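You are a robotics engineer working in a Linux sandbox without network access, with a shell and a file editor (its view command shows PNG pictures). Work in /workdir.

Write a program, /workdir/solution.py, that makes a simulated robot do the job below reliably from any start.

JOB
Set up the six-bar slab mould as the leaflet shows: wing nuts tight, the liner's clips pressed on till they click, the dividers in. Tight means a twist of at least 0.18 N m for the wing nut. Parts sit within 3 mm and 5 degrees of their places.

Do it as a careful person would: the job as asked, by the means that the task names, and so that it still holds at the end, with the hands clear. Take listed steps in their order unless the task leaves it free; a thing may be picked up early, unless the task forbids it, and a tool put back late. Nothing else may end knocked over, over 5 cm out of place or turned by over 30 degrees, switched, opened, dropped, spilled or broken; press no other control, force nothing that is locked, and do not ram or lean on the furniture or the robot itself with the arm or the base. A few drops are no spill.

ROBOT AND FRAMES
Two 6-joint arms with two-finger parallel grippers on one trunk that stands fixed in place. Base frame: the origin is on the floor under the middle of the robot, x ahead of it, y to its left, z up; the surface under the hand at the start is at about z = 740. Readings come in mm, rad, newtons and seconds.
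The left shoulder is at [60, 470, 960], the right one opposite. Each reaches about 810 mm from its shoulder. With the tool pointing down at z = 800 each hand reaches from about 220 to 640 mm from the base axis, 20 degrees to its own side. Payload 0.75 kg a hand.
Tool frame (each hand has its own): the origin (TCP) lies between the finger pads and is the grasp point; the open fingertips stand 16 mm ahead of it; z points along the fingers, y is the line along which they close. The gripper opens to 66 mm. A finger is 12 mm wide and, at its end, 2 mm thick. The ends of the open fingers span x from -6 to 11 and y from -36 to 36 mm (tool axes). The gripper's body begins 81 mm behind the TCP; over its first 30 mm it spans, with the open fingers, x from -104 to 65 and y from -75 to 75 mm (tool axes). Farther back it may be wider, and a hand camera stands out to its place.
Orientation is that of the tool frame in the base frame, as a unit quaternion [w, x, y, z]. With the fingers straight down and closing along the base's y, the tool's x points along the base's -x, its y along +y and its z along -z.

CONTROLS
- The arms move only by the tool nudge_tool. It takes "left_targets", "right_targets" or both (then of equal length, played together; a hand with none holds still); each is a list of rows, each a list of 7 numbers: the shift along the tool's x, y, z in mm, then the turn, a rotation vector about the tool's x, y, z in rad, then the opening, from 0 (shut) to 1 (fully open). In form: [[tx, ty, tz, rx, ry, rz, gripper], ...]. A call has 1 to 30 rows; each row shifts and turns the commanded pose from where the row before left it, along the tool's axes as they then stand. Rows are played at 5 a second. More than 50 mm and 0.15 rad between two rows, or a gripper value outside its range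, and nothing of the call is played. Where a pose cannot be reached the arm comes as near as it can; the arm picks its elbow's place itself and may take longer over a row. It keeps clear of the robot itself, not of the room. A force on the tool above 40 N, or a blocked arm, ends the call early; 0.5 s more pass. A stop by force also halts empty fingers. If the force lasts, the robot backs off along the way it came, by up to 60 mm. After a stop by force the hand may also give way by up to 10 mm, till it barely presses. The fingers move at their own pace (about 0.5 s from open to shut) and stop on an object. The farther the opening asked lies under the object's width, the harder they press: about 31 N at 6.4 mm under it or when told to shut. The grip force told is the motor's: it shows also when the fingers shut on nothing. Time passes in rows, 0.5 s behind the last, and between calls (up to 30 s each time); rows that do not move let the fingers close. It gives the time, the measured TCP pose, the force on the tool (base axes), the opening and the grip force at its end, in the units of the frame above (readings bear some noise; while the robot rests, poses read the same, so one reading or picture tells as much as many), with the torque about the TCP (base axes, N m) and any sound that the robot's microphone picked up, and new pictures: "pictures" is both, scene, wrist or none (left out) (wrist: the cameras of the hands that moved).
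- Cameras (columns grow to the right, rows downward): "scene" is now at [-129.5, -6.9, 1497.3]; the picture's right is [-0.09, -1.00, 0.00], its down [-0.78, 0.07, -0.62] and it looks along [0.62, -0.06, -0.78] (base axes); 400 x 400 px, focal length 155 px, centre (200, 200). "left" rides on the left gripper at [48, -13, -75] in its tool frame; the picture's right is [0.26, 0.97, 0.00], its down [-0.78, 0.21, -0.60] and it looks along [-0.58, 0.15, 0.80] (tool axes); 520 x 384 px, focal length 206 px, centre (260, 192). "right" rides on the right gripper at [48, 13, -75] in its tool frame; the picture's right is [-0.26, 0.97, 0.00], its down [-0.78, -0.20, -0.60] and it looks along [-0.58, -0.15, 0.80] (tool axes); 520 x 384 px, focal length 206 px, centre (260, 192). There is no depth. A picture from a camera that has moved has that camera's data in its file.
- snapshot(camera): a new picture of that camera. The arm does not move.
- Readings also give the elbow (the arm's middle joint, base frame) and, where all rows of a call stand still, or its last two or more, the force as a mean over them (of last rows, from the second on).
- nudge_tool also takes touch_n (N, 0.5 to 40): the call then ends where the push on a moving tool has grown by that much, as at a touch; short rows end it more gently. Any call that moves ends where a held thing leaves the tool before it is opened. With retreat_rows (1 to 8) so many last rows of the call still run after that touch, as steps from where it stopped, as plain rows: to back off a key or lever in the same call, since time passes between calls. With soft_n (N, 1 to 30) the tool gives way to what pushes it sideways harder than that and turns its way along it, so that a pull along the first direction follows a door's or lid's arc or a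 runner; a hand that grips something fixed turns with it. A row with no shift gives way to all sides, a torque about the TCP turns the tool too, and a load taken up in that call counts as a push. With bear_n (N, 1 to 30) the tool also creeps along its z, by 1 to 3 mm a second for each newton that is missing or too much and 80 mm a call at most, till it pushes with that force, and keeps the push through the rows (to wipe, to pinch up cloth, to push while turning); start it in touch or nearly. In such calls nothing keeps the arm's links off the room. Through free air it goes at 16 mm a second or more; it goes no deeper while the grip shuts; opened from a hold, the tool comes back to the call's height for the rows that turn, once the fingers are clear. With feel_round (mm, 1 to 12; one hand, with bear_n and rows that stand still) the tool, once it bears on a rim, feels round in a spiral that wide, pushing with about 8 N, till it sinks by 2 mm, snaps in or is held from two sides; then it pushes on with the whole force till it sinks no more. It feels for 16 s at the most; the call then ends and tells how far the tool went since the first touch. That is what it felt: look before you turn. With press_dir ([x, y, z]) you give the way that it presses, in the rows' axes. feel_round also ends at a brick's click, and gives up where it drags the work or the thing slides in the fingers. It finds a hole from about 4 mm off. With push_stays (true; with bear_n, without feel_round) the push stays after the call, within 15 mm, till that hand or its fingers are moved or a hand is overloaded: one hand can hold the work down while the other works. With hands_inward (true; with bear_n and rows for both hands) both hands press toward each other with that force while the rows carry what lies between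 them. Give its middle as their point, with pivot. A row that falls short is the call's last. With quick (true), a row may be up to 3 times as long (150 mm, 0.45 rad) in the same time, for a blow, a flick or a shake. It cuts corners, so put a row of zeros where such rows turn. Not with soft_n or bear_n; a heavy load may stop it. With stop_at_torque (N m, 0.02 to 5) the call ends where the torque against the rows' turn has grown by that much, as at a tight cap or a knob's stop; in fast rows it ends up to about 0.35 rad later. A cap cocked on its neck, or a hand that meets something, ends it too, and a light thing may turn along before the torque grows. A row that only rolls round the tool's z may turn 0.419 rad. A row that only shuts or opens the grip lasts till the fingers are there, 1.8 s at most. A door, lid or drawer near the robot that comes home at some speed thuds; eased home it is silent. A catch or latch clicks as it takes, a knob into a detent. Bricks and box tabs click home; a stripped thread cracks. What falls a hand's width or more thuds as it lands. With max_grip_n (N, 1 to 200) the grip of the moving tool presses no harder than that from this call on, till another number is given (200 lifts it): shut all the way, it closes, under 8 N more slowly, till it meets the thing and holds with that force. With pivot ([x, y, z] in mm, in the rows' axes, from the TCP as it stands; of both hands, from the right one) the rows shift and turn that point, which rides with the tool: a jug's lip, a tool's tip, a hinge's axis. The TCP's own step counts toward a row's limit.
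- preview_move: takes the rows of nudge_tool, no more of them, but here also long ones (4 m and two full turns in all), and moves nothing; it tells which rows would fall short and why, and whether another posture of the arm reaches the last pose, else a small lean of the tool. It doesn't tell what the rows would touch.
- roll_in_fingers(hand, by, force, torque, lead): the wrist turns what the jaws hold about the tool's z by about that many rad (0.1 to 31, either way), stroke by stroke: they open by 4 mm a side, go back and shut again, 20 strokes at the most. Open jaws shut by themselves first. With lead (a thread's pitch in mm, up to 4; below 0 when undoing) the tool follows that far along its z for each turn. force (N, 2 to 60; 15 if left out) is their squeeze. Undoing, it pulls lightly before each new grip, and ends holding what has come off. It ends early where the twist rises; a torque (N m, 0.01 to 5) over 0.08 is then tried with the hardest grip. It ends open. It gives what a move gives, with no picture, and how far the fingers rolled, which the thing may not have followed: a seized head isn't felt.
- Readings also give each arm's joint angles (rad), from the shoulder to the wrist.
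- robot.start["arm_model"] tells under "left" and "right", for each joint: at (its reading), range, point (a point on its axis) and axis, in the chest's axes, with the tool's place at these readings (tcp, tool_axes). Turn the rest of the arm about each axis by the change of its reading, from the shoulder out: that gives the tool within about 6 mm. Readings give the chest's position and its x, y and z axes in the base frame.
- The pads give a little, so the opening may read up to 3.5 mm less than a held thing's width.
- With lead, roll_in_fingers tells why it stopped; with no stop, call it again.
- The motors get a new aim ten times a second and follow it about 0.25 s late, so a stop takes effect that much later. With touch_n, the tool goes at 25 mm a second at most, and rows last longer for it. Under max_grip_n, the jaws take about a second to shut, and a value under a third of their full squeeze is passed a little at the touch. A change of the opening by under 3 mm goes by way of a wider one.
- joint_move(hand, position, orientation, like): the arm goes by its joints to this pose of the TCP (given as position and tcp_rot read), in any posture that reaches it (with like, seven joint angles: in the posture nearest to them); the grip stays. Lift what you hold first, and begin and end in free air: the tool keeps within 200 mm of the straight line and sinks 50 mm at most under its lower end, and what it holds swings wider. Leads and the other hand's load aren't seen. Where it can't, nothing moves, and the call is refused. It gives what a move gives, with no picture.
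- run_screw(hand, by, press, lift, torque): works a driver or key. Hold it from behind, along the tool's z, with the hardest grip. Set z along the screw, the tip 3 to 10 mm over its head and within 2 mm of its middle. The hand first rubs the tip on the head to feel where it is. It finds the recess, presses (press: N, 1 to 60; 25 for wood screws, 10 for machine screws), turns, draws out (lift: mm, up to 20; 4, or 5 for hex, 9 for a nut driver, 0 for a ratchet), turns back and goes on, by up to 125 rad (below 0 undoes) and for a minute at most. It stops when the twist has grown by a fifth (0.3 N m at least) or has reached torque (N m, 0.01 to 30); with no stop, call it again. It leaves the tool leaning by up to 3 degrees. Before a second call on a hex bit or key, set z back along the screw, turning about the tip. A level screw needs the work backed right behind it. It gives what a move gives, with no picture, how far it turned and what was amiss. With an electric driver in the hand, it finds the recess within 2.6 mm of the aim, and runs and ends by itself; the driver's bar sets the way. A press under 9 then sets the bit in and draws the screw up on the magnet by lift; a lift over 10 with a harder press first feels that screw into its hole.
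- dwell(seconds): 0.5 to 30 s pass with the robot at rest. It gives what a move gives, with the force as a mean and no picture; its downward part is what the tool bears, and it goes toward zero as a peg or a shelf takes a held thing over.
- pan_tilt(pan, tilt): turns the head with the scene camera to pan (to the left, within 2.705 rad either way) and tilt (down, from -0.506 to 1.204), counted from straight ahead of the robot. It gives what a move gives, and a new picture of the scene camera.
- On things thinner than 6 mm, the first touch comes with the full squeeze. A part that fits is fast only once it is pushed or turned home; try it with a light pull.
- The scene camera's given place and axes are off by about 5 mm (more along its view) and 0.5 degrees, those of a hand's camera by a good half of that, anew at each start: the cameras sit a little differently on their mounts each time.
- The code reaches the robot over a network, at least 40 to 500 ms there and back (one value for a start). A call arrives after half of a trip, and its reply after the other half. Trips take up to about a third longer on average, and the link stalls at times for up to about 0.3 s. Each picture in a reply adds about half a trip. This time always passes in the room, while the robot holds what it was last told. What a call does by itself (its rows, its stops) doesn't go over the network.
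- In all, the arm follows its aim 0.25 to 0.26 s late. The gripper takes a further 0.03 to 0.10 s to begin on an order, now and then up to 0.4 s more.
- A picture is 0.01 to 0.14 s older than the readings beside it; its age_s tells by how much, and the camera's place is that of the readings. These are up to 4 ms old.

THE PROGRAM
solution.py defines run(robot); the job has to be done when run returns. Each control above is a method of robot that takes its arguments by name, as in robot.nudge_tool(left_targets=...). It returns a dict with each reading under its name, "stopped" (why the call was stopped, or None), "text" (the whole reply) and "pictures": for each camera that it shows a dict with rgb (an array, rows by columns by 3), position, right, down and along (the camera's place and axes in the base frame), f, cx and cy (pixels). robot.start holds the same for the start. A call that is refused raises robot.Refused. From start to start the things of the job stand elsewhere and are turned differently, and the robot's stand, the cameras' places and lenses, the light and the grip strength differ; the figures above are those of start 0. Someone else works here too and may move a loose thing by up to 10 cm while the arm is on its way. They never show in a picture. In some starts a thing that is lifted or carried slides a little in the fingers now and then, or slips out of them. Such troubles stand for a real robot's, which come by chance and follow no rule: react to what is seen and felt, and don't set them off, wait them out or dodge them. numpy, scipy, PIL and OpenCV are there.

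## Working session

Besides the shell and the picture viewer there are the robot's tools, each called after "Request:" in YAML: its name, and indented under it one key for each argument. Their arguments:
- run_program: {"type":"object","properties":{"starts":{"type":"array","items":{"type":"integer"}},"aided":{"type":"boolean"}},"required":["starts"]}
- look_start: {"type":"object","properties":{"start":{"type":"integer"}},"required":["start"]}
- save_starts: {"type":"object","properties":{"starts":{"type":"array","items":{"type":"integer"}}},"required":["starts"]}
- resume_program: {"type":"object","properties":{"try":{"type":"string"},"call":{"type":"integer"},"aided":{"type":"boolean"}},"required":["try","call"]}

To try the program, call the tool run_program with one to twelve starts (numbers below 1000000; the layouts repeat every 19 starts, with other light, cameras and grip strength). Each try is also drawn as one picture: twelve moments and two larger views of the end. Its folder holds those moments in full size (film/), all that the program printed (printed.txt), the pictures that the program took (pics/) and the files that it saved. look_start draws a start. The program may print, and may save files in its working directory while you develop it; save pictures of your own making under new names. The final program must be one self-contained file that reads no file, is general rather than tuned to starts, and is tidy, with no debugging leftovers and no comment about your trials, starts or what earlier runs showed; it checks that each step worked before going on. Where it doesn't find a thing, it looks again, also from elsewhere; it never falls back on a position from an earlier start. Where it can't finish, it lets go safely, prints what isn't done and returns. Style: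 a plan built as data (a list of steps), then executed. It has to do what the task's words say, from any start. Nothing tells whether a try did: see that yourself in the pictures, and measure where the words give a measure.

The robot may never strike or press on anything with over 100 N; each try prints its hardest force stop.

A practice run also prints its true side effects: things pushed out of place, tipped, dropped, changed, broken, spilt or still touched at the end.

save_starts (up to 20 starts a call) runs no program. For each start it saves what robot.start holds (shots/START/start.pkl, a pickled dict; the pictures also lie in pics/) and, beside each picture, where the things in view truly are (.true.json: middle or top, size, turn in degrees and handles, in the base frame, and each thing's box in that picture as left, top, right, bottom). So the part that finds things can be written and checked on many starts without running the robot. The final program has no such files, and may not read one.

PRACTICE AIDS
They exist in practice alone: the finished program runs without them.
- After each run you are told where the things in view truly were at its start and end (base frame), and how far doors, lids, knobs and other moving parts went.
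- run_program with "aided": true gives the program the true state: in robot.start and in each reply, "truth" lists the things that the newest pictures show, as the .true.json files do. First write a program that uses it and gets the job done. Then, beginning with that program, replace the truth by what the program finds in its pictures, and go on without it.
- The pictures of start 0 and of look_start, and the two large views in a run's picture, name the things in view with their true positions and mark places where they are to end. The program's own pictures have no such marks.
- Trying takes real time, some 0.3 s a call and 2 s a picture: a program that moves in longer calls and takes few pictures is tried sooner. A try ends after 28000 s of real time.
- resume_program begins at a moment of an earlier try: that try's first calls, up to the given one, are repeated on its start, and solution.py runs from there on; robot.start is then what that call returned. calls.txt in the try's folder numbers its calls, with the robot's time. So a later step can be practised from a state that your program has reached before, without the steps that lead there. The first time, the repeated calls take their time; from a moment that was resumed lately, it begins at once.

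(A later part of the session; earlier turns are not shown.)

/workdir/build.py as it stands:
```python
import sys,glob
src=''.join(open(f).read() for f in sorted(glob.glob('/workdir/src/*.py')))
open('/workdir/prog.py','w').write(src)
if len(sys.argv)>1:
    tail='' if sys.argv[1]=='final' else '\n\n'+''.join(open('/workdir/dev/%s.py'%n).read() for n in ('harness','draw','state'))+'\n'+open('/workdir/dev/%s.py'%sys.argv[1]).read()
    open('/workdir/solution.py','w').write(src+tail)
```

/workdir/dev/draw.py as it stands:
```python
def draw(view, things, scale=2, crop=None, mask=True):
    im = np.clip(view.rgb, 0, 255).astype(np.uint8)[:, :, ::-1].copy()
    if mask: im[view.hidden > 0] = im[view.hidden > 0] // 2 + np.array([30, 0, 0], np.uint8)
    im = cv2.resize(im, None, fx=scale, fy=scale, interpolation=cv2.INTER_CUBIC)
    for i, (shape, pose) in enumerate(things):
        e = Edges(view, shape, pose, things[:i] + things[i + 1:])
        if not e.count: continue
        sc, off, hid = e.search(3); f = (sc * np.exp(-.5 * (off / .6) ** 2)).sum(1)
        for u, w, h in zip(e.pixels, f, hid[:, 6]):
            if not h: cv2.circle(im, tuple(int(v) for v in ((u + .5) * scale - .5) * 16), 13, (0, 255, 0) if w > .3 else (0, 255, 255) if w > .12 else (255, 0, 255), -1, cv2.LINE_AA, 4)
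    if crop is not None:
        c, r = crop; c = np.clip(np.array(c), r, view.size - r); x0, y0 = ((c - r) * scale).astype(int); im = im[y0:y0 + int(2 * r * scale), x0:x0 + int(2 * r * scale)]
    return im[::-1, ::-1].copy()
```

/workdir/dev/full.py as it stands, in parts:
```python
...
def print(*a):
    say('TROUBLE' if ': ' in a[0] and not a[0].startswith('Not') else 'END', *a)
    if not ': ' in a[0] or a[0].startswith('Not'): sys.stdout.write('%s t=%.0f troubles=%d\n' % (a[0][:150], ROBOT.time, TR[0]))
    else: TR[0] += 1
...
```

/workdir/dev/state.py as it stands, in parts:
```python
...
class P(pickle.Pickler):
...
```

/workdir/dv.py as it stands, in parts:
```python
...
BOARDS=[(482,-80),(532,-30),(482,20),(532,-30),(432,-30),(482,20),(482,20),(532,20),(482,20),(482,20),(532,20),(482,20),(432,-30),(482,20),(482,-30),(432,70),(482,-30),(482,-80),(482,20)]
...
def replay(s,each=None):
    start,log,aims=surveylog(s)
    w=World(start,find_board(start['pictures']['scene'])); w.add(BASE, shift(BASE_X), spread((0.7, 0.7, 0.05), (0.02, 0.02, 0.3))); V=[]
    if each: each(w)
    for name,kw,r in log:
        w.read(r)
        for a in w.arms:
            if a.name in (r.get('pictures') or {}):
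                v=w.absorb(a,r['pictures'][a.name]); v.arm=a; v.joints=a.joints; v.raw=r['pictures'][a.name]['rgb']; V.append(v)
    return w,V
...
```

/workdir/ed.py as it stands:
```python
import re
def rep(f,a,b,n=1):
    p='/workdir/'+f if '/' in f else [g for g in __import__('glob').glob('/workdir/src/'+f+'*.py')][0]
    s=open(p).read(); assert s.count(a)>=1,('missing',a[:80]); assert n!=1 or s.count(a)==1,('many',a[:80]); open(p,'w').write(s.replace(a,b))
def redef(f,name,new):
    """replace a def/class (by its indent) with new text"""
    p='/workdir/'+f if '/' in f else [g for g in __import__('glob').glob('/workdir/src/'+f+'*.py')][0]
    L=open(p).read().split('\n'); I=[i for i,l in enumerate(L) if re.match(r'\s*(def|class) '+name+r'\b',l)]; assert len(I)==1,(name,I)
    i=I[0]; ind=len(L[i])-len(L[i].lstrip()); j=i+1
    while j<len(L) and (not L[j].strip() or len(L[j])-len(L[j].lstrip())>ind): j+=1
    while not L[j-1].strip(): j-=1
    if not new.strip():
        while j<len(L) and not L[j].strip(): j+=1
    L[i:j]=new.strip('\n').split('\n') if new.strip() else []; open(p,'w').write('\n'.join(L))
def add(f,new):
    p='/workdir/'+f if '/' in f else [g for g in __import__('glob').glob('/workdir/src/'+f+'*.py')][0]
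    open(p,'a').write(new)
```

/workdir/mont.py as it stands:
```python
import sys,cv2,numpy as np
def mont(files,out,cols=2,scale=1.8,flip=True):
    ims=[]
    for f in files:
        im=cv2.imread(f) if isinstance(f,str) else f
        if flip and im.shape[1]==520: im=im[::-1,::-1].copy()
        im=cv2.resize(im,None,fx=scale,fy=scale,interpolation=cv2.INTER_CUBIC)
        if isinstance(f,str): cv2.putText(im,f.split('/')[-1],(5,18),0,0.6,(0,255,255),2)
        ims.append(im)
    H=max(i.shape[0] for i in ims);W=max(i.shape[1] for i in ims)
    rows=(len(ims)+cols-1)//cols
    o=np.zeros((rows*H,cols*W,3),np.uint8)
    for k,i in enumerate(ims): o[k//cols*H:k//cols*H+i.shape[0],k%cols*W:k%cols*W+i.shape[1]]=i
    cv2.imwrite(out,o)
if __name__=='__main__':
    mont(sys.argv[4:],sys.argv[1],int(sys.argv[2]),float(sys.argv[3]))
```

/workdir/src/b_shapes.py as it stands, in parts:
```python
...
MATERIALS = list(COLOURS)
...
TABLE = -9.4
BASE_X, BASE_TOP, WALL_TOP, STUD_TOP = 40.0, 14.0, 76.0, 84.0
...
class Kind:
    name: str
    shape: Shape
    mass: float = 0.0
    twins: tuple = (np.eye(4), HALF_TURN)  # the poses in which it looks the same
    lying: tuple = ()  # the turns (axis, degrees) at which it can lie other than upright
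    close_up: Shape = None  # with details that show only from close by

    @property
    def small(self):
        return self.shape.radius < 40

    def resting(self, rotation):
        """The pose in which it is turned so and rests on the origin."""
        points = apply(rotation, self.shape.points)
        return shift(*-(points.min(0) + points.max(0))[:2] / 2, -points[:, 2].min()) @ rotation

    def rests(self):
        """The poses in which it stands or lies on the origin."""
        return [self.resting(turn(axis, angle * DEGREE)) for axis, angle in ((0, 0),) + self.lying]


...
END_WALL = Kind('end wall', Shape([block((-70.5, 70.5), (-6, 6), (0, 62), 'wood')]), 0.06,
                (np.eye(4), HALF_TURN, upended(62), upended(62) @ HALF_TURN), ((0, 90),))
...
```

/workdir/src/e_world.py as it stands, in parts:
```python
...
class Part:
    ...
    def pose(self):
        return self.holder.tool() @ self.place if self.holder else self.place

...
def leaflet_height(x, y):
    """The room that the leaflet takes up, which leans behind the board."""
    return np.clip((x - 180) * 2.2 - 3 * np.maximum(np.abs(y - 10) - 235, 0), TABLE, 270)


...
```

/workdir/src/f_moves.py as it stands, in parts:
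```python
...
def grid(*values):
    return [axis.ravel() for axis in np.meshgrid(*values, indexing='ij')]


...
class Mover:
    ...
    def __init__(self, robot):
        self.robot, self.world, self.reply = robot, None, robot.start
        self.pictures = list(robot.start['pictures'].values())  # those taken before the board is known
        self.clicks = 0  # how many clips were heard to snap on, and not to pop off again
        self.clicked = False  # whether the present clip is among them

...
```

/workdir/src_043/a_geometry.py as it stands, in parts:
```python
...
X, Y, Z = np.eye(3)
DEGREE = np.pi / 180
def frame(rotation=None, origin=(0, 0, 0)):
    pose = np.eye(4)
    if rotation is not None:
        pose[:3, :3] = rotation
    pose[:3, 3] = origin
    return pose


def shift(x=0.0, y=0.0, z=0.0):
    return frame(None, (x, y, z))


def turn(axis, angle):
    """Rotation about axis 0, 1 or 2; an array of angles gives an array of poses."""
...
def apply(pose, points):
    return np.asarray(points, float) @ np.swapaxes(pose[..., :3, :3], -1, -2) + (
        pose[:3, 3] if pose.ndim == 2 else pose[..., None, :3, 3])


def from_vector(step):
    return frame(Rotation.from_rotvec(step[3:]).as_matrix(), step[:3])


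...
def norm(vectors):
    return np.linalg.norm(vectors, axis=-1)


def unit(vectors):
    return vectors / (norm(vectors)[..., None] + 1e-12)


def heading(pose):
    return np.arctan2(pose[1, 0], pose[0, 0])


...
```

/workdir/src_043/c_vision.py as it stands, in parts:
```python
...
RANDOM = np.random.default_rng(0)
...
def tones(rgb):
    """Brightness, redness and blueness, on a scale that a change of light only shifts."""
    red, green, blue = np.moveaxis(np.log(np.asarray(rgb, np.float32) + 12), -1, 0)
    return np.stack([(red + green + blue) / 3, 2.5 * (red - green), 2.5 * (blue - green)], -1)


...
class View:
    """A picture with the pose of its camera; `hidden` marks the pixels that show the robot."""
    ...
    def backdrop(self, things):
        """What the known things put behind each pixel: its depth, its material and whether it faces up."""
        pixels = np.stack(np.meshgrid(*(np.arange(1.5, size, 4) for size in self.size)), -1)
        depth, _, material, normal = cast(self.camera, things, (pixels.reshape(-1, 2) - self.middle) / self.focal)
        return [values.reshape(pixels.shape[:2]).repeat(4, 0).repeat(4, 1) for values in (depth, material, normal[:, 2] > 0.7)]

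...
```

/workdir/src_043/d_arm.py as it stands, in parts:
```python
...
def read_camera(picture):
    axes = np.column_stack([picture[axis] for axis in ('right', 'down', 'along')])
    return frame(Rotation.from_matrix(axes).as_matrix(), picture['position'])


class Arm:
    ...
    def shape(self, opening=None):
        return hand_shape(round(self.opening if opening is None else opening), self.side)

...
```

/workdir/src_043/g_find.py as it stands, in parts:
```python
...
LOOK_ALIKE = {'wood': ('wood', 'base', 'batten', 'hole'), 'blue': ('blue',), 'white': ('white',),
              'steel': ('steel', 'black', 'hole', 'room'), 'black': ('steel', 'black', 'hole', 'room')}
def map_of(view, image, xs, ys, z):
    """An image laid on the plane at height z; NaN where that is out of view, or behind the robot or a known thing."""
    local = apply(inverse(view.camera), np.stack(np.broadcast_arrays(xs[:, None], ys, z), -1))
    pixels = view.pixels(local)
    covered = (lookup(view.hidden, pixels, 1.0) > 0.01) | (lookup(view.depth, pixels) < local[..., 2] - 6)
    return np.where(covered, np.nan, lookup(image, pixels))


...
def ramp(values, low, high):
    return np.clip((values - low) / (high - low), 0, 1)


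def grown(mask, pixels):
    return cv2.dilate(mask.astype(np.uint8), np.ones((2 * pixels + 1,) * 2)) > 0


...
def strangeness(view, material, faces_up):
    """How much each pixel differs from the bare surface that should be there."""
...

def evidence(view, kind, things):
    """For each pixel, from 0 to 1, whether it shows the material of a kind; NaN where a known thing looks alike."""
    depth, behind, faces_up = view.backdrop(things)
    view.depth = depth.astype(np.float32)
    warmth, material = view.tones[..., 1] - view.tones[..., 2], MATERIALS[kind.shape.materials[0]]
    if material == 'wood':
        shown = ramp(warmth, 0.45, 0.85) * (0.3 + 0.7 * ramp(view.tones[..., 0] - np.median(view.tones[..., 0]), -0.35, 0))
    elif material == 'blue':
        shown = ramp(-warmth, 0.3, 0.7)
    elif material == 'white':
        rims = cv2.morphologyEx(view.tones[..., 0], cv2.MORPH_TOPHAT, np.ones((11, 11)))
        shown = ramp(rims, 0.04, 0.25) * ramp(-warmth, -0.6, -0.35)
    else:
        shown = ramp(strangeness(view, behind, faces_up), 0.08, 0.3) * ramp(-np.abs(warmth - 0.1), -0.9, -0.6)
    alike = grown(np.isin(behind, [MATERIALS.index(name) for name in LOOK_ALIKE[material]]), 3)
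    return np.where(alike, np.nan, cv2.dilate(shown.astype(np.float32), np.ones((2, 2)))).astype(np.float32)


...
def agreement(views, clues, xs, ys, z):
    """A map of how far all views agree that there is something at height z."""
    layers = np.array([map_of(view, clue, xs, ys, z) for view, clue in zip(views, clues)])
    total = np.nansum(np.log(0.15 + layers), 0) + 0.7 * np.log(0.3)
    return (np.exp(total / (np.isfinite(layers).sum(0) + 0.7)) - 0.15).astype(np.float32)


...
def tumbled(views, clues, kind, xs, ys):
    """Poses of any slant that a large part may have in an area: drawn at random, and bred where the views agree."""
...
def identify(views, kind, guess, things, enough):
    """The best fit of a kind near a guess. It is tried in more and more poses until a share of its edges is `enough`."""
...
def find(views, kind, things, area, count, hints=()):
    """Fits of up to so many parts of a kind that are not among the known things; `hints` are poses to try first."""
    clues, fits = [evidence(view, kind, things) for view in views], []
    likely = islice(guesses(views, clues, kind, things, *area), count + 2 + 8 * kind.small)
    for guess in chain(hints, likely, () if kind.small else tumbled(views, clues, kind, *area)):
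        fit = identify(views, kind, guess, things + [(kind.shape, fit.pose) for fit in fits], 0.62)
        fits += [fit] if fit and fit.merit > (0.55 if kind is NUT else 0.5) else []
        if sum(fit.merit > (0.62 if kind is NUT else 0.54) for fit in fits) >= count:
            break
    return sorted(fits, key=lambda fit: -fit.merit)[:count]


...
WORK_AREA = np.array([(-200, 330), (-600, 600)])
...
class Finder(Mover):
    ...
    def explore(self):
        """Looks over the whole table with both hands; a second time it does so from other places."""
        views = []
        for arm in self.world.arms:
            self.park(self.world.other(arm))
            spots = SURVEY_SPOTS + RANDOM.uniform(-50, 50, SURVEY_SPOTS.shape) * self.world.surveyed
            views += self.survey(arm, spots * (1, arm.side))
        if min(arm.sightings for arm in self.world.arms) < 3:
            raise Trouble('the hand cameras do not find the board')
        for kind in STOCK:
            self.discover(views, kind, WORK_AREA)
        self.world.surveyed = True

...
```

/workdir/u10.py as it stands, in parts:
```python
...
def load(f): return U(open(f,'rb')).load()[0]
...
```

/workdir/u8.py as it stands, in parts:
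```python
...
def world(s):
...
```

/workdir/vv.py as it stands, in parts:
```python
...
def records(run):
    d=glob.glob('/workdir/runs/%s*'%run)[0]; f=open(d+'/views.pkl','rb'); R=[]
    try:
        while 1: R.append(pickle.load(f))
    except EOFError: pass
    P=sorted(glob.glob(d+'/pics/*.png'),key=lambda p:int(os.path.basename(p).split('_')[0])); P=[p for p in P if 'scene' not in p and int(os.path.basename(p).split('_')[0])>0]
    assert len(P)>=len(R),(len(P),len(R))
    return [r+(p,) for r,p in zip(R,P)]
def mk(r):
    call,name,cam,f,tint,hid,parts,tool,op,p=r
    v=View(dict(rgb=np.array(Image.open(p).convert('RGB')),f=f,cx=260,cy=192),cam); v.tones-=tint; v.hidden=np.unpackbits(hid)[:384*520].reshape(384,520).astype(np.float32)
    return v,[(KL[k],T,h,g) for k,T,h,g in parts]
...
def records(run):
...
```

```bash
cd /workdir && cat > p2.py <<'E'
from ed import *
redef('g_','find_board','''
def board_maps(picture, xs, ys):
    """Two maps that tell where a picture shows more, or less, than usual of the board's green and the base's pale wood."""
    view = View(picture, read_camera(picture))
    view.hidden[view.rgb.max(2) < 55] = 1
    green = np.clip(-view.tones[..., 1] - view.tones[..., 2], -0.3, 1.0)
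    pale = np.clip(view.tones[..., 0] - 4.9, 0, 0.4) / 0.4 * (view.tones[..., 2] < -0.15)
    maps = [map_of(view, image.astype(np.float32), xs, ys, 749 + z) for image, z in ((green, 0), (pale, BASE_TOP))]
    return [np.nan_to_num(image - np.percentile(np.r_[0, image[np.isfinite(image)]], (30, 97)).mean()) for image in maps]


def find_board(pictures):
    """The rough pose of the green board, with the pale base on it, in the robot's frame."""
    xs, ys = np.arange(100.0, 900, 4), np.arange(-760.0, 760, 4)
    green, pale = np.sum([board_maps(picture, xs, ys) for picture in pictures], 0, np.float32)
    x, y = np.meshgrid(np.arange(-200.0, 201, 4), np.arange(-480.0, 481, 4), indexing='ij')
    best = (-np.inf,)
    for yaw in np.arange(-8, 9) * DEGREE:
        u, v = x * np.cos(yaw) + y * np.sin(yaw), y * np.cos(yaw) - x * np.sin(yaw)
        score = 0
        for image, inside in ((green, np.minimum(150 - np.abs(u), 425 - np.abs(v))),
                              (pale, np.minimum(95 - np.abs(u - BASE_X), 145 - np.abs(v)))):
            rim = (np.clip(inside / 4, -1, 1) * (np.abs(inside) < 35)).astype(np.float32)
            score = score + cv2.matchTemplate(image, rim, cv2.TM_CCORR)
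        i, j = np.unravel_index(score.argmax(), score.shape)
        best = max(best, (score[i, j], xs[i] + 200, ys[j] + 480, yaw))
    return shift(best[1], best[2], 749) @ turn(2, best[3])
''')
rep('g_',"for arm in self.world.arms) < 3:","for arm in self.world.arms) < 10:")
E
python3 p2.py && python3 build.py && cat > fb.py <<'E'
from dv import *
import json
from PIL import Image
def pic(p):
    j=json.load(open(p[:-4]+'.json')); j['rgb']=np.array(Image.open(p).convert('RGB')); return j
for d in sorted(glob.glob('runs/04[0-9]_start*'))+sorted(glob.glob('runs/01[56]_start*')):
    s=int(d.split('start')[1]); P=sorted(glob.glob(d+'/pics/*.png')); out=[]
    if not P: continue
    for sel in (P[2:3],P[:3],P[:23]):
        b=find_board([pic(p) for p in sel]); out.append(np.r_[b[:2,3]-BOARDS[s%19],heading(b)/DEGREE])
    print(d,*out)
E
OMP_NUM_THREADS=1 python3 fb.py
```

```text
runs/040_start10 [-24.   8.   1.] [-4. 12. -1.] [ 0.  4. -1.]
runs/040_start18 [14.  0. -1.] [-10.   0.  -2.] [2. 4. 0.]
runs/041_start20 [-8. -6. -1.] [-8.  2. -1.] [-4.  6. -1.]
runs/041_start34 [-4. 14. -1.] [-4. 18. -1.] [0. 6. 1.]
runs/042_start22 [ -4. -14.   1.] [ -4. -10.  -1.] [-4. -2. -1.]
runs/042_start37 [-22.   0.   1.] [-14.   4.  -1.] [-6.  4. -1.]
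runs/043_start38 [-10.   4.   0.] [  2. -84.   2.] [2. 4. 1.]
runs/043_start45 [-8. 76.  0.] [-8. 80. -3.] [-4.  8. -2.]
runs/015_start0 [-2. -4.  1.] [ 2. -4.  2.] [-6.  0.  1.]
runs/015_start1 [ 4.  6. -1.] [ 0. 14. -1.] [ 0. 10. -1.]
runs/015_start2 [-2. -4.  0.] [-6. -4.  0.] [-2. -4.  1.]
runs/015_start3 [12. 10.  0.] [ 4.  2. -2.] [-4. -2. -1.]
runs/015_start4 [-8. 10. -1.] [-8. 14.  1.] [-8.  2.  1.]
runs/015_start5 [-2.  4.  1.] [-2.  4.  1.] [-2.  0. -1.]
runs/015_start6 [-10. -12.  -1.] [-6. -8.  1.] [-2. -4.  1.]
runs/015_start7 [ 0.  8. -1.] [-8.  0. -1.] [-4.  0. -2.]
runs/015_start8 [10.  8. -1.] [6. 0. 1.] [-2.  0.  1.]
runs/015_start9 [ 6. -8.  0.] [-10.  -8.  -2.] [-6. -4. -1.]
runs/016_start10 [-24.   8.   1.] [-4. 12. -1.] [ 0.  4. -1.]
runs/016_start11 [ 6. -8.  1.] [-6. -8. -2.] [-2. -4. -1.]
runs/016_start12 [-4.  6.  0.] [-4.  2. -2.] [-4.  2. -1.]
runs/016_start13 [ 2. -4. -1.] [2. 0. 0.] [2. 4. 0.]
runs/016_start14 [ -6. -10.  -1.] [-6. -2. -2.] [-2.  2. -1.]
runs/016_start15 [-8. -6. -1.] [-8.  2. -1.] [0. 6. 1.]
runs/016_start16 [-2.  2. -1.] [-14.   6.  -2.] [-2.  6.  1.]
runs/016_start17 [10.  8.  0.] [ 2. -4.  0.] [-2. -8. -1.]
runs/016_start18 [14.  0. -1.] [-10.   0.  -2.] [2. 4. 0.]
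```

```bash
cd /workdir && python3 - <<'E'
from ed import *
rep('f_',"self.pictures = list(robot.start['pictures'].values())  # those taken before the board is known","self.pictures = [robot.start['pictures']['scene']]  # those taken before the board is known")
rep('g_','''def evidence(view, kind, things):
    """For each pixel, from 0 to 1, whether it shows the material of a kind; NaN where a known thing looks alike."""
''','''def new_edges(view, behind, faces_up):
    """How sharp an edge shows on the smooth faces of known things; NaN on plywood plies and where faces meet."""
    face = (2 * behind + faces_up).astype(np.float32)
    steps = (cv2.morphologyEx(image, cv2.MORPH_GRADIENT, np.ones((3, 3))) for image in (face, view.depth, view.tones))
    other_face, farther, contrast = steps
    busy = (other_face > 0) | (farther > 25) | (behind == MATERIALS.index('wood')) & faces_up
    contrast = norm(contrast)
    sharp = ramp(contrast - cv2.blur(contrast, (13, 13)), 0.02, 0.12)
    return np.where(grown(busy, 2), np.nan, cv2.dilate(np.where(grown(busy, 2), 0, sharp), np.ones((3, 3))))


def evidence(view, kind, things):
    """For each pixel, from 0 to 1, whether it shows the material of a kind; NaN where a known thing looks alike."""
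''')
rep('g_',"""    return np.where(alike, np.nan, cv2.dilate(""","""    instead = new_edges(view, behind, faces_up) if material == 'wood' else np.nan
    return np.where(alike, instead, cv2.dilate(""")
E
python3 build.py; cat > e4.py <<'E'
from vv import *
R=records('043_start38'); a,b=int(sys.argv[1]),int(sys.argv[2])
V=[mk(r) for r in R if a<=r[0]<=b]; parts=V[-1][1]; views=[v for v,_ in V]
things=[(k.shape,T) for k,T,h,g in parts if not (k is END_WALL and T[1,3]<100)]
ims=[]
for v in views:
    c=evidence(v,END_WALL,things); im=np.clip(v.rgb,0,255).astype(np.uint8)[:,:,::-1]; e=cv2.cvtColor((np.nan_to_num(c)*255).astype(np.uint8),cv2.COLOR_GRAY2BGR); e[np.isnan(c)]=(90,0,0); ims.append(np.vstack([im[::-1,::-1],e[::-1,::-1]]))
cv2.imwrite('v/m.png',cv2.resize(np.hstack(ims[:4]),None,fx=.8,fy=.8))
area=np.array([(-180,260),(-320,120)]); t=time.time()
for f in find(views,END_WALL,things,area,int(sys.argv[3])): print(f.share,f.count,apply(f.pose,END_WALL.shape.centre),f.pose[:3,0],f.pose[:3,1],time.time()-t)
E
OMP_NUM_THREADS=1 python3 e4.py 116 121 1
```

```text
(no output)
```

View /workdir/v/m.png

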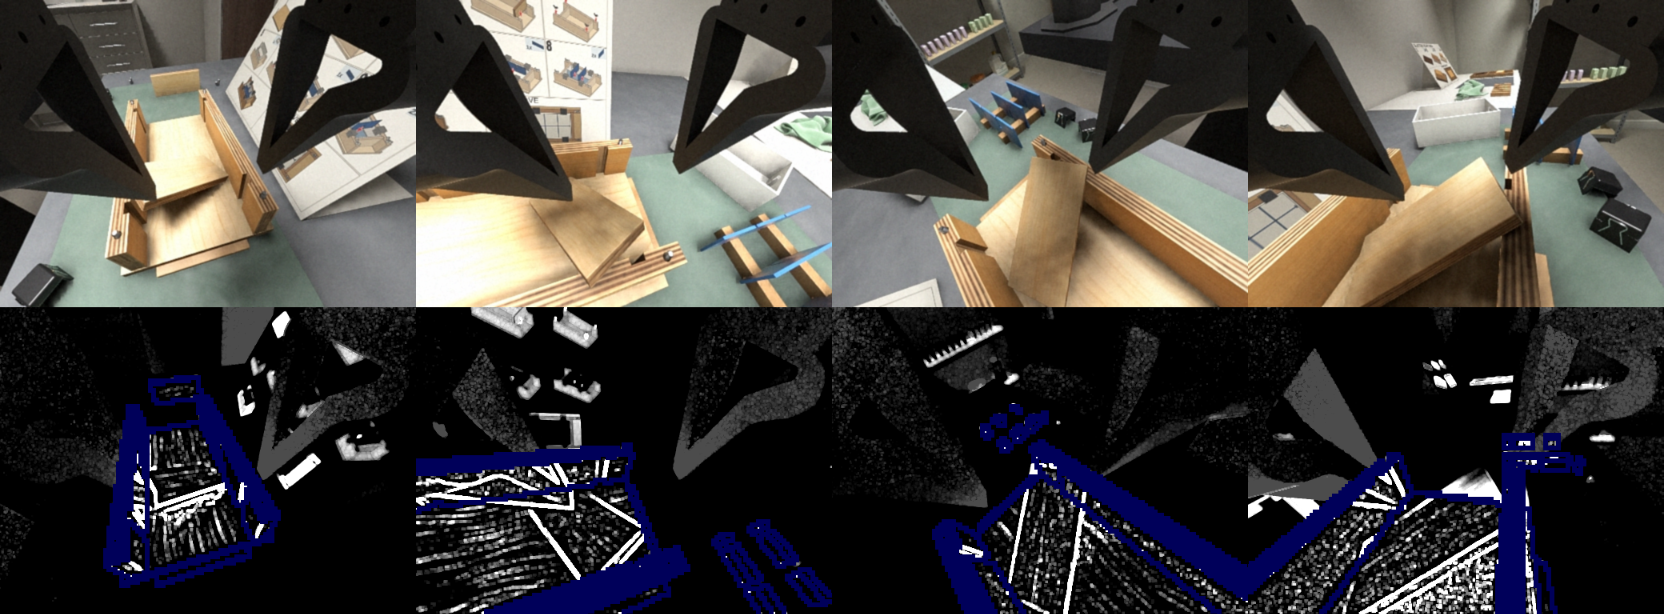

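```bash
cd /workdir && sed -i 's/(13, 13)), 0.02, 0.12)/(13, 13)), 0.05, 0.16)/' src/g_find.py && python3 build.py && cat > e5.py <<'E'
from vv import *
R=records('043_start38'); a,b=int(sys.argv[1]),int(sys.argv[2])
V=[mk(r) for r in R if a<=r[0]<=b]; parts=V[-1][1]; views=[v for v,_ in V]
things=[(k.shape,T) for k,T,h,g in parts if not (k is END_WALL and T[1,3]<100)]
clues=[evidence(v,END_WALL,things) for v in views]
area=np.array([(-180,260),(-320,120)]); t=time.time()
xs,ys=np.arange(-180,260,2.,dtype='f'),np.arange(-320,120,2.,dtype='f'); zs=np.arange(TABLE,150,2.)
S=np.stack([agreement(views,clues,xs,ys,z) for z in zs],-1); print(time.time()-t,S.max())
cv2.imwrite('v/m.png',cv2.resize(np.hstack([S.max(2),S.max(0),S.max(1)]).clip(0,1)*255,None,fx=3,fy=3))
for g in tumbled(views,clues,END_WALL,*area):
    f=identify(views,END_WALL,g,things,.62); print(apply(g,END_WALL.shape.centre),g[:3,0],g[:3,1],f and (f.share,f.count,apply(f.pose,END_WALL.shape.centre)),time.time()-t)
E
OMP_NUM_THREADS=1 python3 e5.py 116 121
```

```text
1.0585885047912598 0.8493719
[  42.24 -287.1   141.56] [ 1.    0.   -0.06] [0.06 0.01 1.  ] (0.17488915975127545, 467, array([  41.13, -285.6 ,  144.  ])) 2.8623995780944824
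[  43.1 -286.9  139.7] [ 1. -0. -0.] [ 0. -0.  1.] (0.21145597716759174, 468, array([  41.64, -291.  ,  138.16])) 4.488950967788696
[  35.55 -283.55  136.86] [ 1.   -0.01  0.03] [ 0.03 -0.01 -1.  ] (0.17899195502431745, 456, array([  31.85, -289.32,  135.32])) 6.021666765213013[ WARN:0@4.380] global loadsave.cpp:1063 imwrite_ Unsupported depth image for selected encoder is fallbacked to CV_8U.
```

View /workdir/v/m.png

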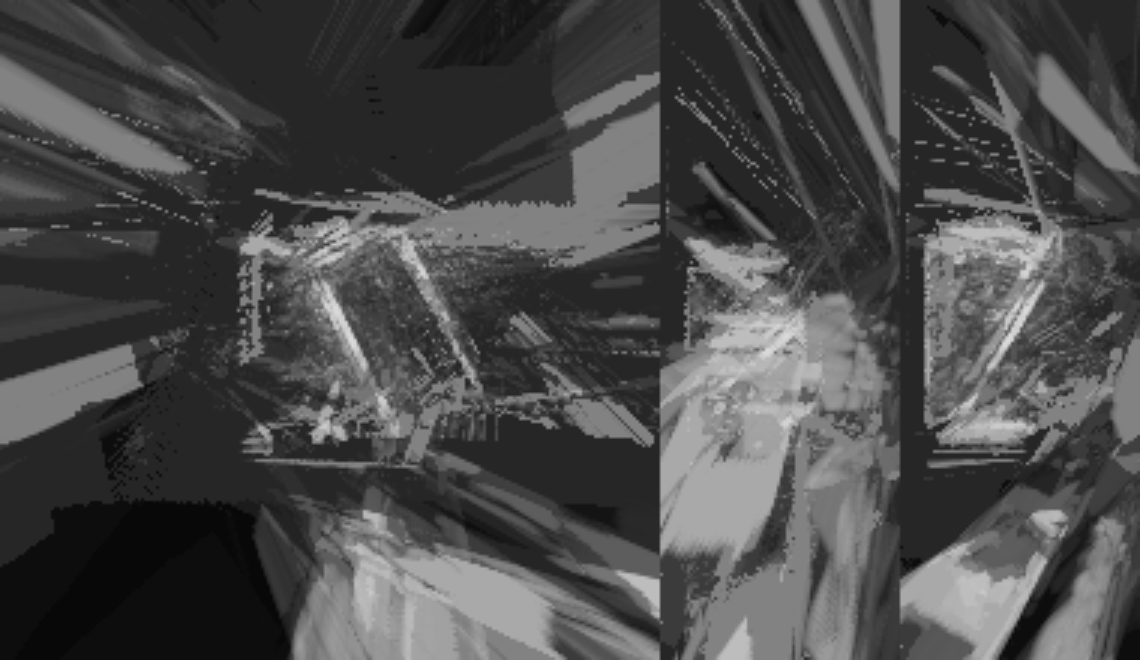

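```bash
cd /workdir && cat > p3.py <<'E'
from ed import *
redef('g_','new_edges','''
def shown(view, material):
    """For each pixel, from 0 to 1, whether it has the colour of wood, of a divider or of the liner's rim."""
    warmth = view.tones[..., 1] - view.tones[..., 2]
    if material == 'wood':
        return ramp(warmth, 0.45, 0.85) * (0.3 + 0.7 * ramp(view.tones[..., 0] - np.median(view.tones[..., 0]), -0.35, 0))
    if material == 'blue':
        return ramp(-warmth, 0.3, 0.7)
    return ramp(cv2.morphologyEx(view.tones[..., 0], cv2.MORPH_TOPHAT, np.ones((11, 11))), 0.04, 0.25) * ramp(-warmth, -0.6, -0.35)


def new_edges(view, kind, things):
    """For each pixel, from 0 to 1, whether a sharp edge in the colour of a kind shows; NaN where known things have edges."""
    depth, behind, faces_up = view.backdrop(things)
    other_face, farther, contrast = (cv2.morphologyEx(image.astype(np.float32), cv2.MORPH_GRADIENT, np.ones((3, 3)))
                                     for image in (2 * behind + faces_up, depth, view.tones))
    busy = grown((other_face > 0) | (farther > 25) | (behind == MATERIALS.index('wood')) & faces_up, 2)
    sharp = ramp(norm(contrast) - cv2.blur(norm(contrast), (13, 13)), 0.05, 0.16) * ~busy * (view.hidden == 0)
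    sharp *= grown(shown(view, kind.material) > 0.2, 3) if kind.lying else 1
    return np.where(busy, np.nan, cv2.dilate(sharp, np.ones((3, 3))))
''')
redef('g_','evidence','''
def evidence(view, kind, things):
    """For each pixel, from 0 to 1, whether it shows the material of a kind; NaN where a known thing looks alike."""
    depth, behind, faces_up = view.backdrop(things)
    view.depth = depth.astype(np.float32)
    if kind.small:
        warmth = view.tones[..., 1] - view.tones[..., 2]
        likely = ramp(strangeness(view, behind, faces_up), 0.08, 0.3) * ramp(-np.abs(warmth - 0.1), -0.9, -0.6)
    else:
        likely = shown(view, kind.material)
    alike = grown(np.isin(behind, [MATERIALS.index(name) for name in LOOK_ALIKE[kind.material]]), 3)
    return np.where(alike, np.nan, cv2.dilate(likely.astype(np.float32), np.ones((2, 2)))).astype(np.float32)
''')
rep('b_','''    def resting(self, rotation):''','''    @property
    def material(self):
        return MATERIALS[self.shape.materials[0]]

    def resting(self, rotation):''')
redef('g_','tumbled','''
def tumbled(views, kind, things, xs, ys):
    """Poses of any slant that a large part may have in an area: laid along lines in space on which the views show edges."""
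    cell, shape, clues = 3.0, kind.shape, [new_edges(view, kind, things) for view in views]
    xs, ys, zs = (np.arange(low, high, cell, dtype=np.float32) for low, high in (xs, ys, (TABLE, 160)))
    space = np.stack([np.nansum([map_of(view, clue, xs, ys, z) - 0.3 for view, clue in zip(views, clues)], 0) for z in zs], -1)
    space = np.sqrt(np.maximum(space, 0)) * (leaflet_height(xs[:, None], ys) < 30)[..., None]
    corner, dots = np.array([xs[0], ys[0], zs[0]]), shape.dots[::len(shape.dots) // 90]

    def support(points):
        return ndimage.map_coordinates(space, ((points - corner) / cell).T, order=1).mean(0)

    peaks = corner + cell * np.column_stack(np.unravel_index(np.argpartition(-space, 2000, None)[:2000], space.shape))
    starts, ways = peaks[RANDOM.integers(2000, size=60000)], peaks[RANDOM.integers(2000, size=60000)]
    ways = unit(ways - starts) + 1e-6
    worth = support(starts[:, None] + ways[:, None] * np.arange(0, 90, 7)[:, None])
    slide, angle, side, top, flip = grid(np.arange(-1, 1.01, 0.1) * (shape.high[0] - 20), np.arange(0, 360, 10) * DEGREE, *[(0, 1)] * 3)
    layings = turn(0, angle) @ turn(2, np.pi * flip)
    layings[:, :3, 3] = -apply(layings, np.c_[slide, np.where(np.c_[side, top], shape.high[1:], shape.low[1:])][:, None])[:, 0]
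    for _ in range(6):
        start, way = starts[worth.argmax()], ways[worth.argmax()]
        poses = frame(Rotation.align_vectors(way[None], X[None])[0].as_matrix(), start + 42 * way) @ layings
        for size in (4, 3, 2, 1):
            poses = poses[np.argsort(-support(apply(poses, dots)))[:30]]
            steps = np.array([from_vector(step) for step in RANDOM.standard_normal((30, 6)) * size / np.repeat((1, 70), 3)])
            poses = np.concatenate([poses, (poses[:, None] @ steps).reshape(-1, 4, 4)])
        yield poses[support(apply(poses, dots)).argmax()]
        worth[(norm(np.cross(starts - start, way)) < 16) & (np.abs(ways @ way) > 0.95)] = 0
''')
rep('g_',"tumbled(views, clues, kind, *area)","tumbled(views, kind, things, *area)")
E
python3 p3.py && python3 build.py && cat > e5.py <<'E'
from vv import *
R=records(sys.argv[1]); a,b=int(sys.argv[2]),int(sys.argv[3]); K=globals()[sys.argv[4]]
V=[mk(r) for r in R if a<=r[0]<=b]; parts=V[-1][1]; views=[v for v,_ in V]
things=[(k.shape,T) for k,T,h,g in parts if not (k is K and (len(sys.argv)<6 or T[1,3]<100))]
clues=[evidence(v,K,things) for v in views]
area=np.array([(-180,260),(-320,120)]) if b-a<12 else WORK_AREA; t=time.time()
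for g in tumbled(views,K,things,*area):
    f=identify(views,K,g,things,.62); print(apply(g,K.shape.centre),g[:3,0],g[:3,1],f and (round(f.share,2),f.count,apply(f.pose,K.shape.centre)),round(time.time()-t,1))
E
export OMP_NUM_THREADS=1; python3 e5.py 043_start38 116 121 END_WALL x; echo; python3 e5.py 043_start38 152 157 END_WALL; echo;  python3 e5.py 043_start38 158 179 END_WALL; echo; python3 e5.py 043_start38 546 549 LINER
```

```text
[110.92 -72.28  71.54] [-0.71 -0.51 -0.47] [ 0.11 -0.75  0.65] (0.16, 1075, array([113.14, -69.97,  66.9 ])) 3.0
[107.93 -68.74  71.87] [-0.73 -0.47 -0.5 ] [ 0.04 -0.75  0.66] (0.15, 1152, array([111.69, -71.66,  66.2 ])) 5.5
[111.01 -69.79  70.19] [-0.73 -0.47 -0.49] [ 0.04 -0.75  0.66] (0.16, 1096, array([112.1 , -71.  ,  67.13])) 8.2
[105.28 -73.09  80.62] [-0.75 -0.55 -0.36] [ 0.12 -0.65  0.75] (0.15, 1237, array([110.21, -77.03,  76.57])) 10.9
[ 73.18 -30.73  92.6 ] [0.59 0.44 0.68] [ 0.64  0.26 -0.72] (0.17, 1131, array([ 72.88, -32.43,  85.51])) 14.0
[ 52.92 -45.6   70.73] [0.67 0.42 0.62] [ 0.61  0.17 -0.77] (0.18, 1227, array([ 45.02, -50.42,  65.63])) 17.2

[ 46.84 -69.09  68.23] [0.56 0.55 0.62] [-0.16  0.8  -0.57] (0.17, 1112, array([ 46.79, -64.42,  58.53])) 4.1
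[ 46.28 -69.71  68.11] [0.56 0.56 0.62] [-0.17  0.8  -0.57] (0.17, 1228, array([ 35.14, -66.  ,  63.53])) 7.7
[ 47.46 -69.61  67.61] [0.6  0.54 0.59] [-0.16  0.8  -0.58] (0.17, 1237, array([ 42.22, -62.96,  62.45])) 11.0
[ 46.95 -69.9   68.29] [0.57 0.54 0.61] [-0.15  0.81 -0.57] (0.16, 1264, array([ 40.73, -62.73,  64.05])) 14.5
[ 46.8  -70.17  67.77] [0.57 0.54 0.62] [-0.13  0.81 -0.58] (0.18, 1214, array([ 39.8 , -62.35,  66.21])) 17.9
[ 46.48 -69.83  68.47] [0.58 0.54 0.61] [-0.17  0.81 -0.56] (0.17, 1172, array([ 44.21, -61.94,  60.25])) 21.5

[141.84 -55.07  38.85] [-0.65 -0.54 -0.54] [-0.71  0.69  0.15] (0.09, 844, array([141.18, -48.76,  43.03])) 6.0
[219.67 -17.63  83.27] [0.5  0.69 0.51] [-0.86  0.47  0.21] (0.07, 633, array([220.45, -23.83,  78.06])) 7.6
[220.42 -17.62  82.51] [0.49 0.57 0.66] [ 0.87 -0.42 -0.28] (0.06, 609, array([217.19, -17.43,  81.68])) 8.9
[223.43 -17.04  79.34] [0.53 0.59 0.61] [ 0.84 -0.45 -0.3 ] (0.06, 708, array([221.53, -30.64,  77.3 ])) 10.4
[214.13 -15.04  86.82] [0.42 0.72 0.55] [-0.9   0.42  0.14] (0.06, 659, array([209.85, -15.24,  81.24])) 11.9
[212.7  -15.36  84.81] [0.39 0.7  0.6 ] [-0.92  0.36  0.17] (0.06, 636, array([210.57, -22.56,  81.4 ])) 13.4

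[-58.56  37.67  58.57] [-0.69 -0.51 -0.51] [ 0.62 -0.05 -0.78] (0.16, 1085, array([-54.81,  37.15,  59.9 ])) 2.3
[-64.05  38.49  47.65] [-0.66 -0.64 -0.4 ] [-0.59  0.11  0.8 ] (0.19, 814, array([-57.96,  45.65,  45.  ])) 4.0
[-61.63  41.53  49.4 ] [-0.69 -0.59 -0.42] [-0.54  0.03  0.84] (0.21, 819, array([-63.92,  37.49,  53.19])) 5.7
[-67.17  40.08  51.9 ] [-0.69 -0.63 -0.35] [-0.48  0.04  0.88] (0.21, 765, array([-63.86,  44.88,  53.31])) 7.4
[-64.34  40.88  54.83] [-0.67 -0.54 -0.51] [-0.62  0.03  0.78] (0.25, 804, array([-54.29,  35.91,  48.59])) 9.2
[-66.8   44.78  44.61] [-0.68 -0.59 -0.43] [-0.56  0.04  0.83] (0.21, 751, array([-65.85,  46.68,  52.96])) 10.9
```

```bash
cd /workdir && python3 - <<'E'
from ed import *
rep('g_',"""    starts, ways = peaks[RANDOM.integers(2000, size=60000)], peaks[RANDOM.integers(2000, size=60000)]
    ways = unit(ways - starts) + 1e-6
    worth = support(starts[:, None] + ways[:, None] * np.arange(0, 90, 7)[:, None])
""","""    starts, ends = peaks[RANDOM.integers(2000, size=(2, 60000))]
    ways = unit(ends - starts)
    worth = support(starts[:, None] + ways[:, None] * np.arange(0, 90, 7)[:, None]) * (norm(ends - starts) > 20)
""")
E
python3 build.py; export OMP_NUM_THREADS=1; (python3 e5.py 043_start38 116 121 END_WALL x; echo; python3 e5.py 043_start38 152 157 END_WALL) > o1.txt & (python3 e5.py 043_start38 158 179 END_WALL; echo; python3 e5.py 043_start38 546 549 LINER) > o2.txt; wait; cat o1.txt; echo; cat o2.txt; grep found runs/043_start38/log.txt | tail -8
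```

```text
[ 33.39 -58.39  54.62] [-0.77 -0.39  0.51] [0.44 0.25 0.86] (0.66, 1532, array([ 33.89, -57.61,  54.26])) 1.3
[ 30.79 -60.49  51.52] [ 0.76  0.39 -0.52] [-0.38 -0.38 -0.84] (0.69, 1534, array([ 33.92, -57.68,  54.24])) 4.5
[ 33.87 -57.25  53.59] [ 0.78  0.38 -0.5 ] [-0.46 -0.21 -0.86] (0.69, 1526, array([ 33.9 , -57.68,  54.23])) 4.9
[ 33.12 -58.32  53.55] [-0.76 -0.39  0.52] [0.44 0.27 0.86] (0.66, 1533, array([ 33.88, -57.61,  54.25])) 5.6
[ 29.99 -60.52  38.82] [ 0.88  0.47 -0.08] [-0.05  0.27  0.96] (0.25, 1198, array([ 29.42, -64.44,  46.38])) 9.0
[ 28.88 -61.51  47.66] [ 0.84  0.47 -0.26] [-0.14 -0.28 -0.95] (0.65, 1539, array([ 33.9 , -57.59,  54.25])) 11.9

[  25.58 -140.75   44.49] [-0.89 -0.39  0.24] [-0.08  0.64  0.76] (0.23, 1099, array([  30.6 , -140.3 ,   45.71])) 3.4
[  15.81 -147.88   42.74] [-0.89 -0.44  0.15] [ 0.19 -0.65 -0.74] (0.23, 1173, array([  15.08, -147.81,   44.92])) 6.0
[  36.07 -110.69   74.88] [-0.85 -0.13  0.52] [-0.12  0.99  0.04] (0.48, 1397, array([  35.85, -110.36,   75.18])) 8.8
[ 38.63 -74.12  44.75] [-0.83 -0.55 -0.  ] [ 0.48 -0.72  0.5 ] (0.35, 1438, array([ 37.28, -77.36,  51.69])) 11.9
[  48.53 -133.08   36.46] [-0.81 -0.58 -0.  ] [-0.38  0.54  0.75] (0.24, 1134, array([  50.17, -133.8 ,   37.8 ])) 14.1
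[ 43.13 -83.3   75.59] [-0.48 -0.02  0.88] [0.71 0.58 0.39] (0.12, 1161, array([ 44.47, -84.28,  76.53])) 17.6

[ 34.3  -62.37  19.9 ] [0.54 0.84 0.01] [ 0.02 -0.01 -1.  ] (0.19, 920, array([ 33.27, -58.33,  28.25])) 6.1
[186.73 -22.25  60.37] [0.02 1.   0.04] [ 1.   -0.02 -0.01] (0.31, 949, array([196.25, -19.28,  53.33])) 8.1
[185.13 -22.04  61.42] [-0.03  0.99  0.13] [-1.   -0.03  0.01] (0.23, 954, array([184.71, -22.33,  62.89])) 10.0
[  38.4  -112.55   52.31] [-0.78 -0.5   0.37] [-0.43 -0.   -0.9 ] (0.67, 995, array([  39.13, -112.32,   51.85])) 10.3
[ 34.96 -59.23  37.15] [-0.53 -0.8   0.29] [0.03 0.32 0.95] (0.28, 870, array([ 29.37, -56.52,  37.45])) 12.2
[176.29 -51.54  95.2 ] [-0.14 -0.04  0.99] [-0.99  0.03 -0.14] (0.26, 611, array([188.04, -63.76,  77.77])) 13.8

[78.66 35.7  61.81] [ 1.   -0.07  0.05] [ 0.07  0.97 -0.23] (0.26, 1358, array([71.59, 32.24, 55.66])) 2.2
[71.02 12.04 80.83] [ 0.96 -0.15  0.23] [ 0.18  0.98 -0.08] (0.12, 1392, array([69.06, 11.34, 72.93])) 4.0
[13.61 58.37 97.92] [-0.99 -0.08  0.09] [ 0.12 -0.67  0.73] (0.22, 939, array([ 6.52, 60.48, 96.84])) 5.6
[-39.55  57.07 104.68] [-0.98 -0.16  0.09] [ 0.17 -0.58  0.79] (0.19, 839, array([-39.05,  50.76, 103.49])) 7.2
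[105.64   6.19  64.74] [ 0.16 -0.47  0.87] [ 0.37 -0.79 -0.49] None 7.5
[77.28 23.57 72.31] [-0.99  0.05 -0.13] [-0.07 -0.98  0.16] (0.2, 1383, array([74.02, 29.69, 64.78])) 9.5
  [24 75s] found wing nut 82.4 [-187.7 437.3 -0.7] 0.8
  [24 75s] found wing nut 80.2 [-83.5 461.7 -0.2] 1.4
  [24 75s] found wing nut 76.0 [-190. 246.3 0.1] 1.1
  [24 75s] found wing nut 76.9 [210.4 342.8 -0.5] 4.7
  [247 843s] found end wall 67.2 [134.4 12.6 23.1] 168.3
  [465 1535s] found wing nut 83.0 [-87.4 349.2 5.9] 117.6
  [549 1775s] found liner 69.0 [41.7 3.2 59.4] 9.2
  [572 1832s] found liner 72.4 [39.5 9.9 58.8] 8.8
```

```bash
cd /workdir && cat > e6.py <<'E'
from vv import *
R=records(sys.argv[1]); a,b=int(sys.argv[2]),int(sys.argv[3]); K=globals()[sys.argv[4]]
V=[mk(r) for r in R if a<=r[0]<=b]; parts=V[-1][1]; views=[v for v,_ in V]
things=[(k.shape,T) for k,T,h,g in parts if k is not K]
ims=[]
for v in views:
    evidence(v,K,things); c=new_edges(v,K,things); im=np.clip(v.rgb,0,255).astype(np.uint8)[:,:,::-1]; e=cv2.cvtColor((np.nan_to_num(c)*255).astype(np.uint8),cv2.COLOR_GRAY2BGR); e[np.isnan(c)]=(90,0,0); ims.append(np.vstack([im[::-1,::-1],e[::-1,::-1]]))
cv2.imwrite('v/m.png',cv2.resize(np.hstack(ims[:4]),None,fx=.8,fy=.8))
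E
OMP_NUM_THREADS=1 python3 e6.py 043_start38 546 549 LINER
```

```text
(no output)
```

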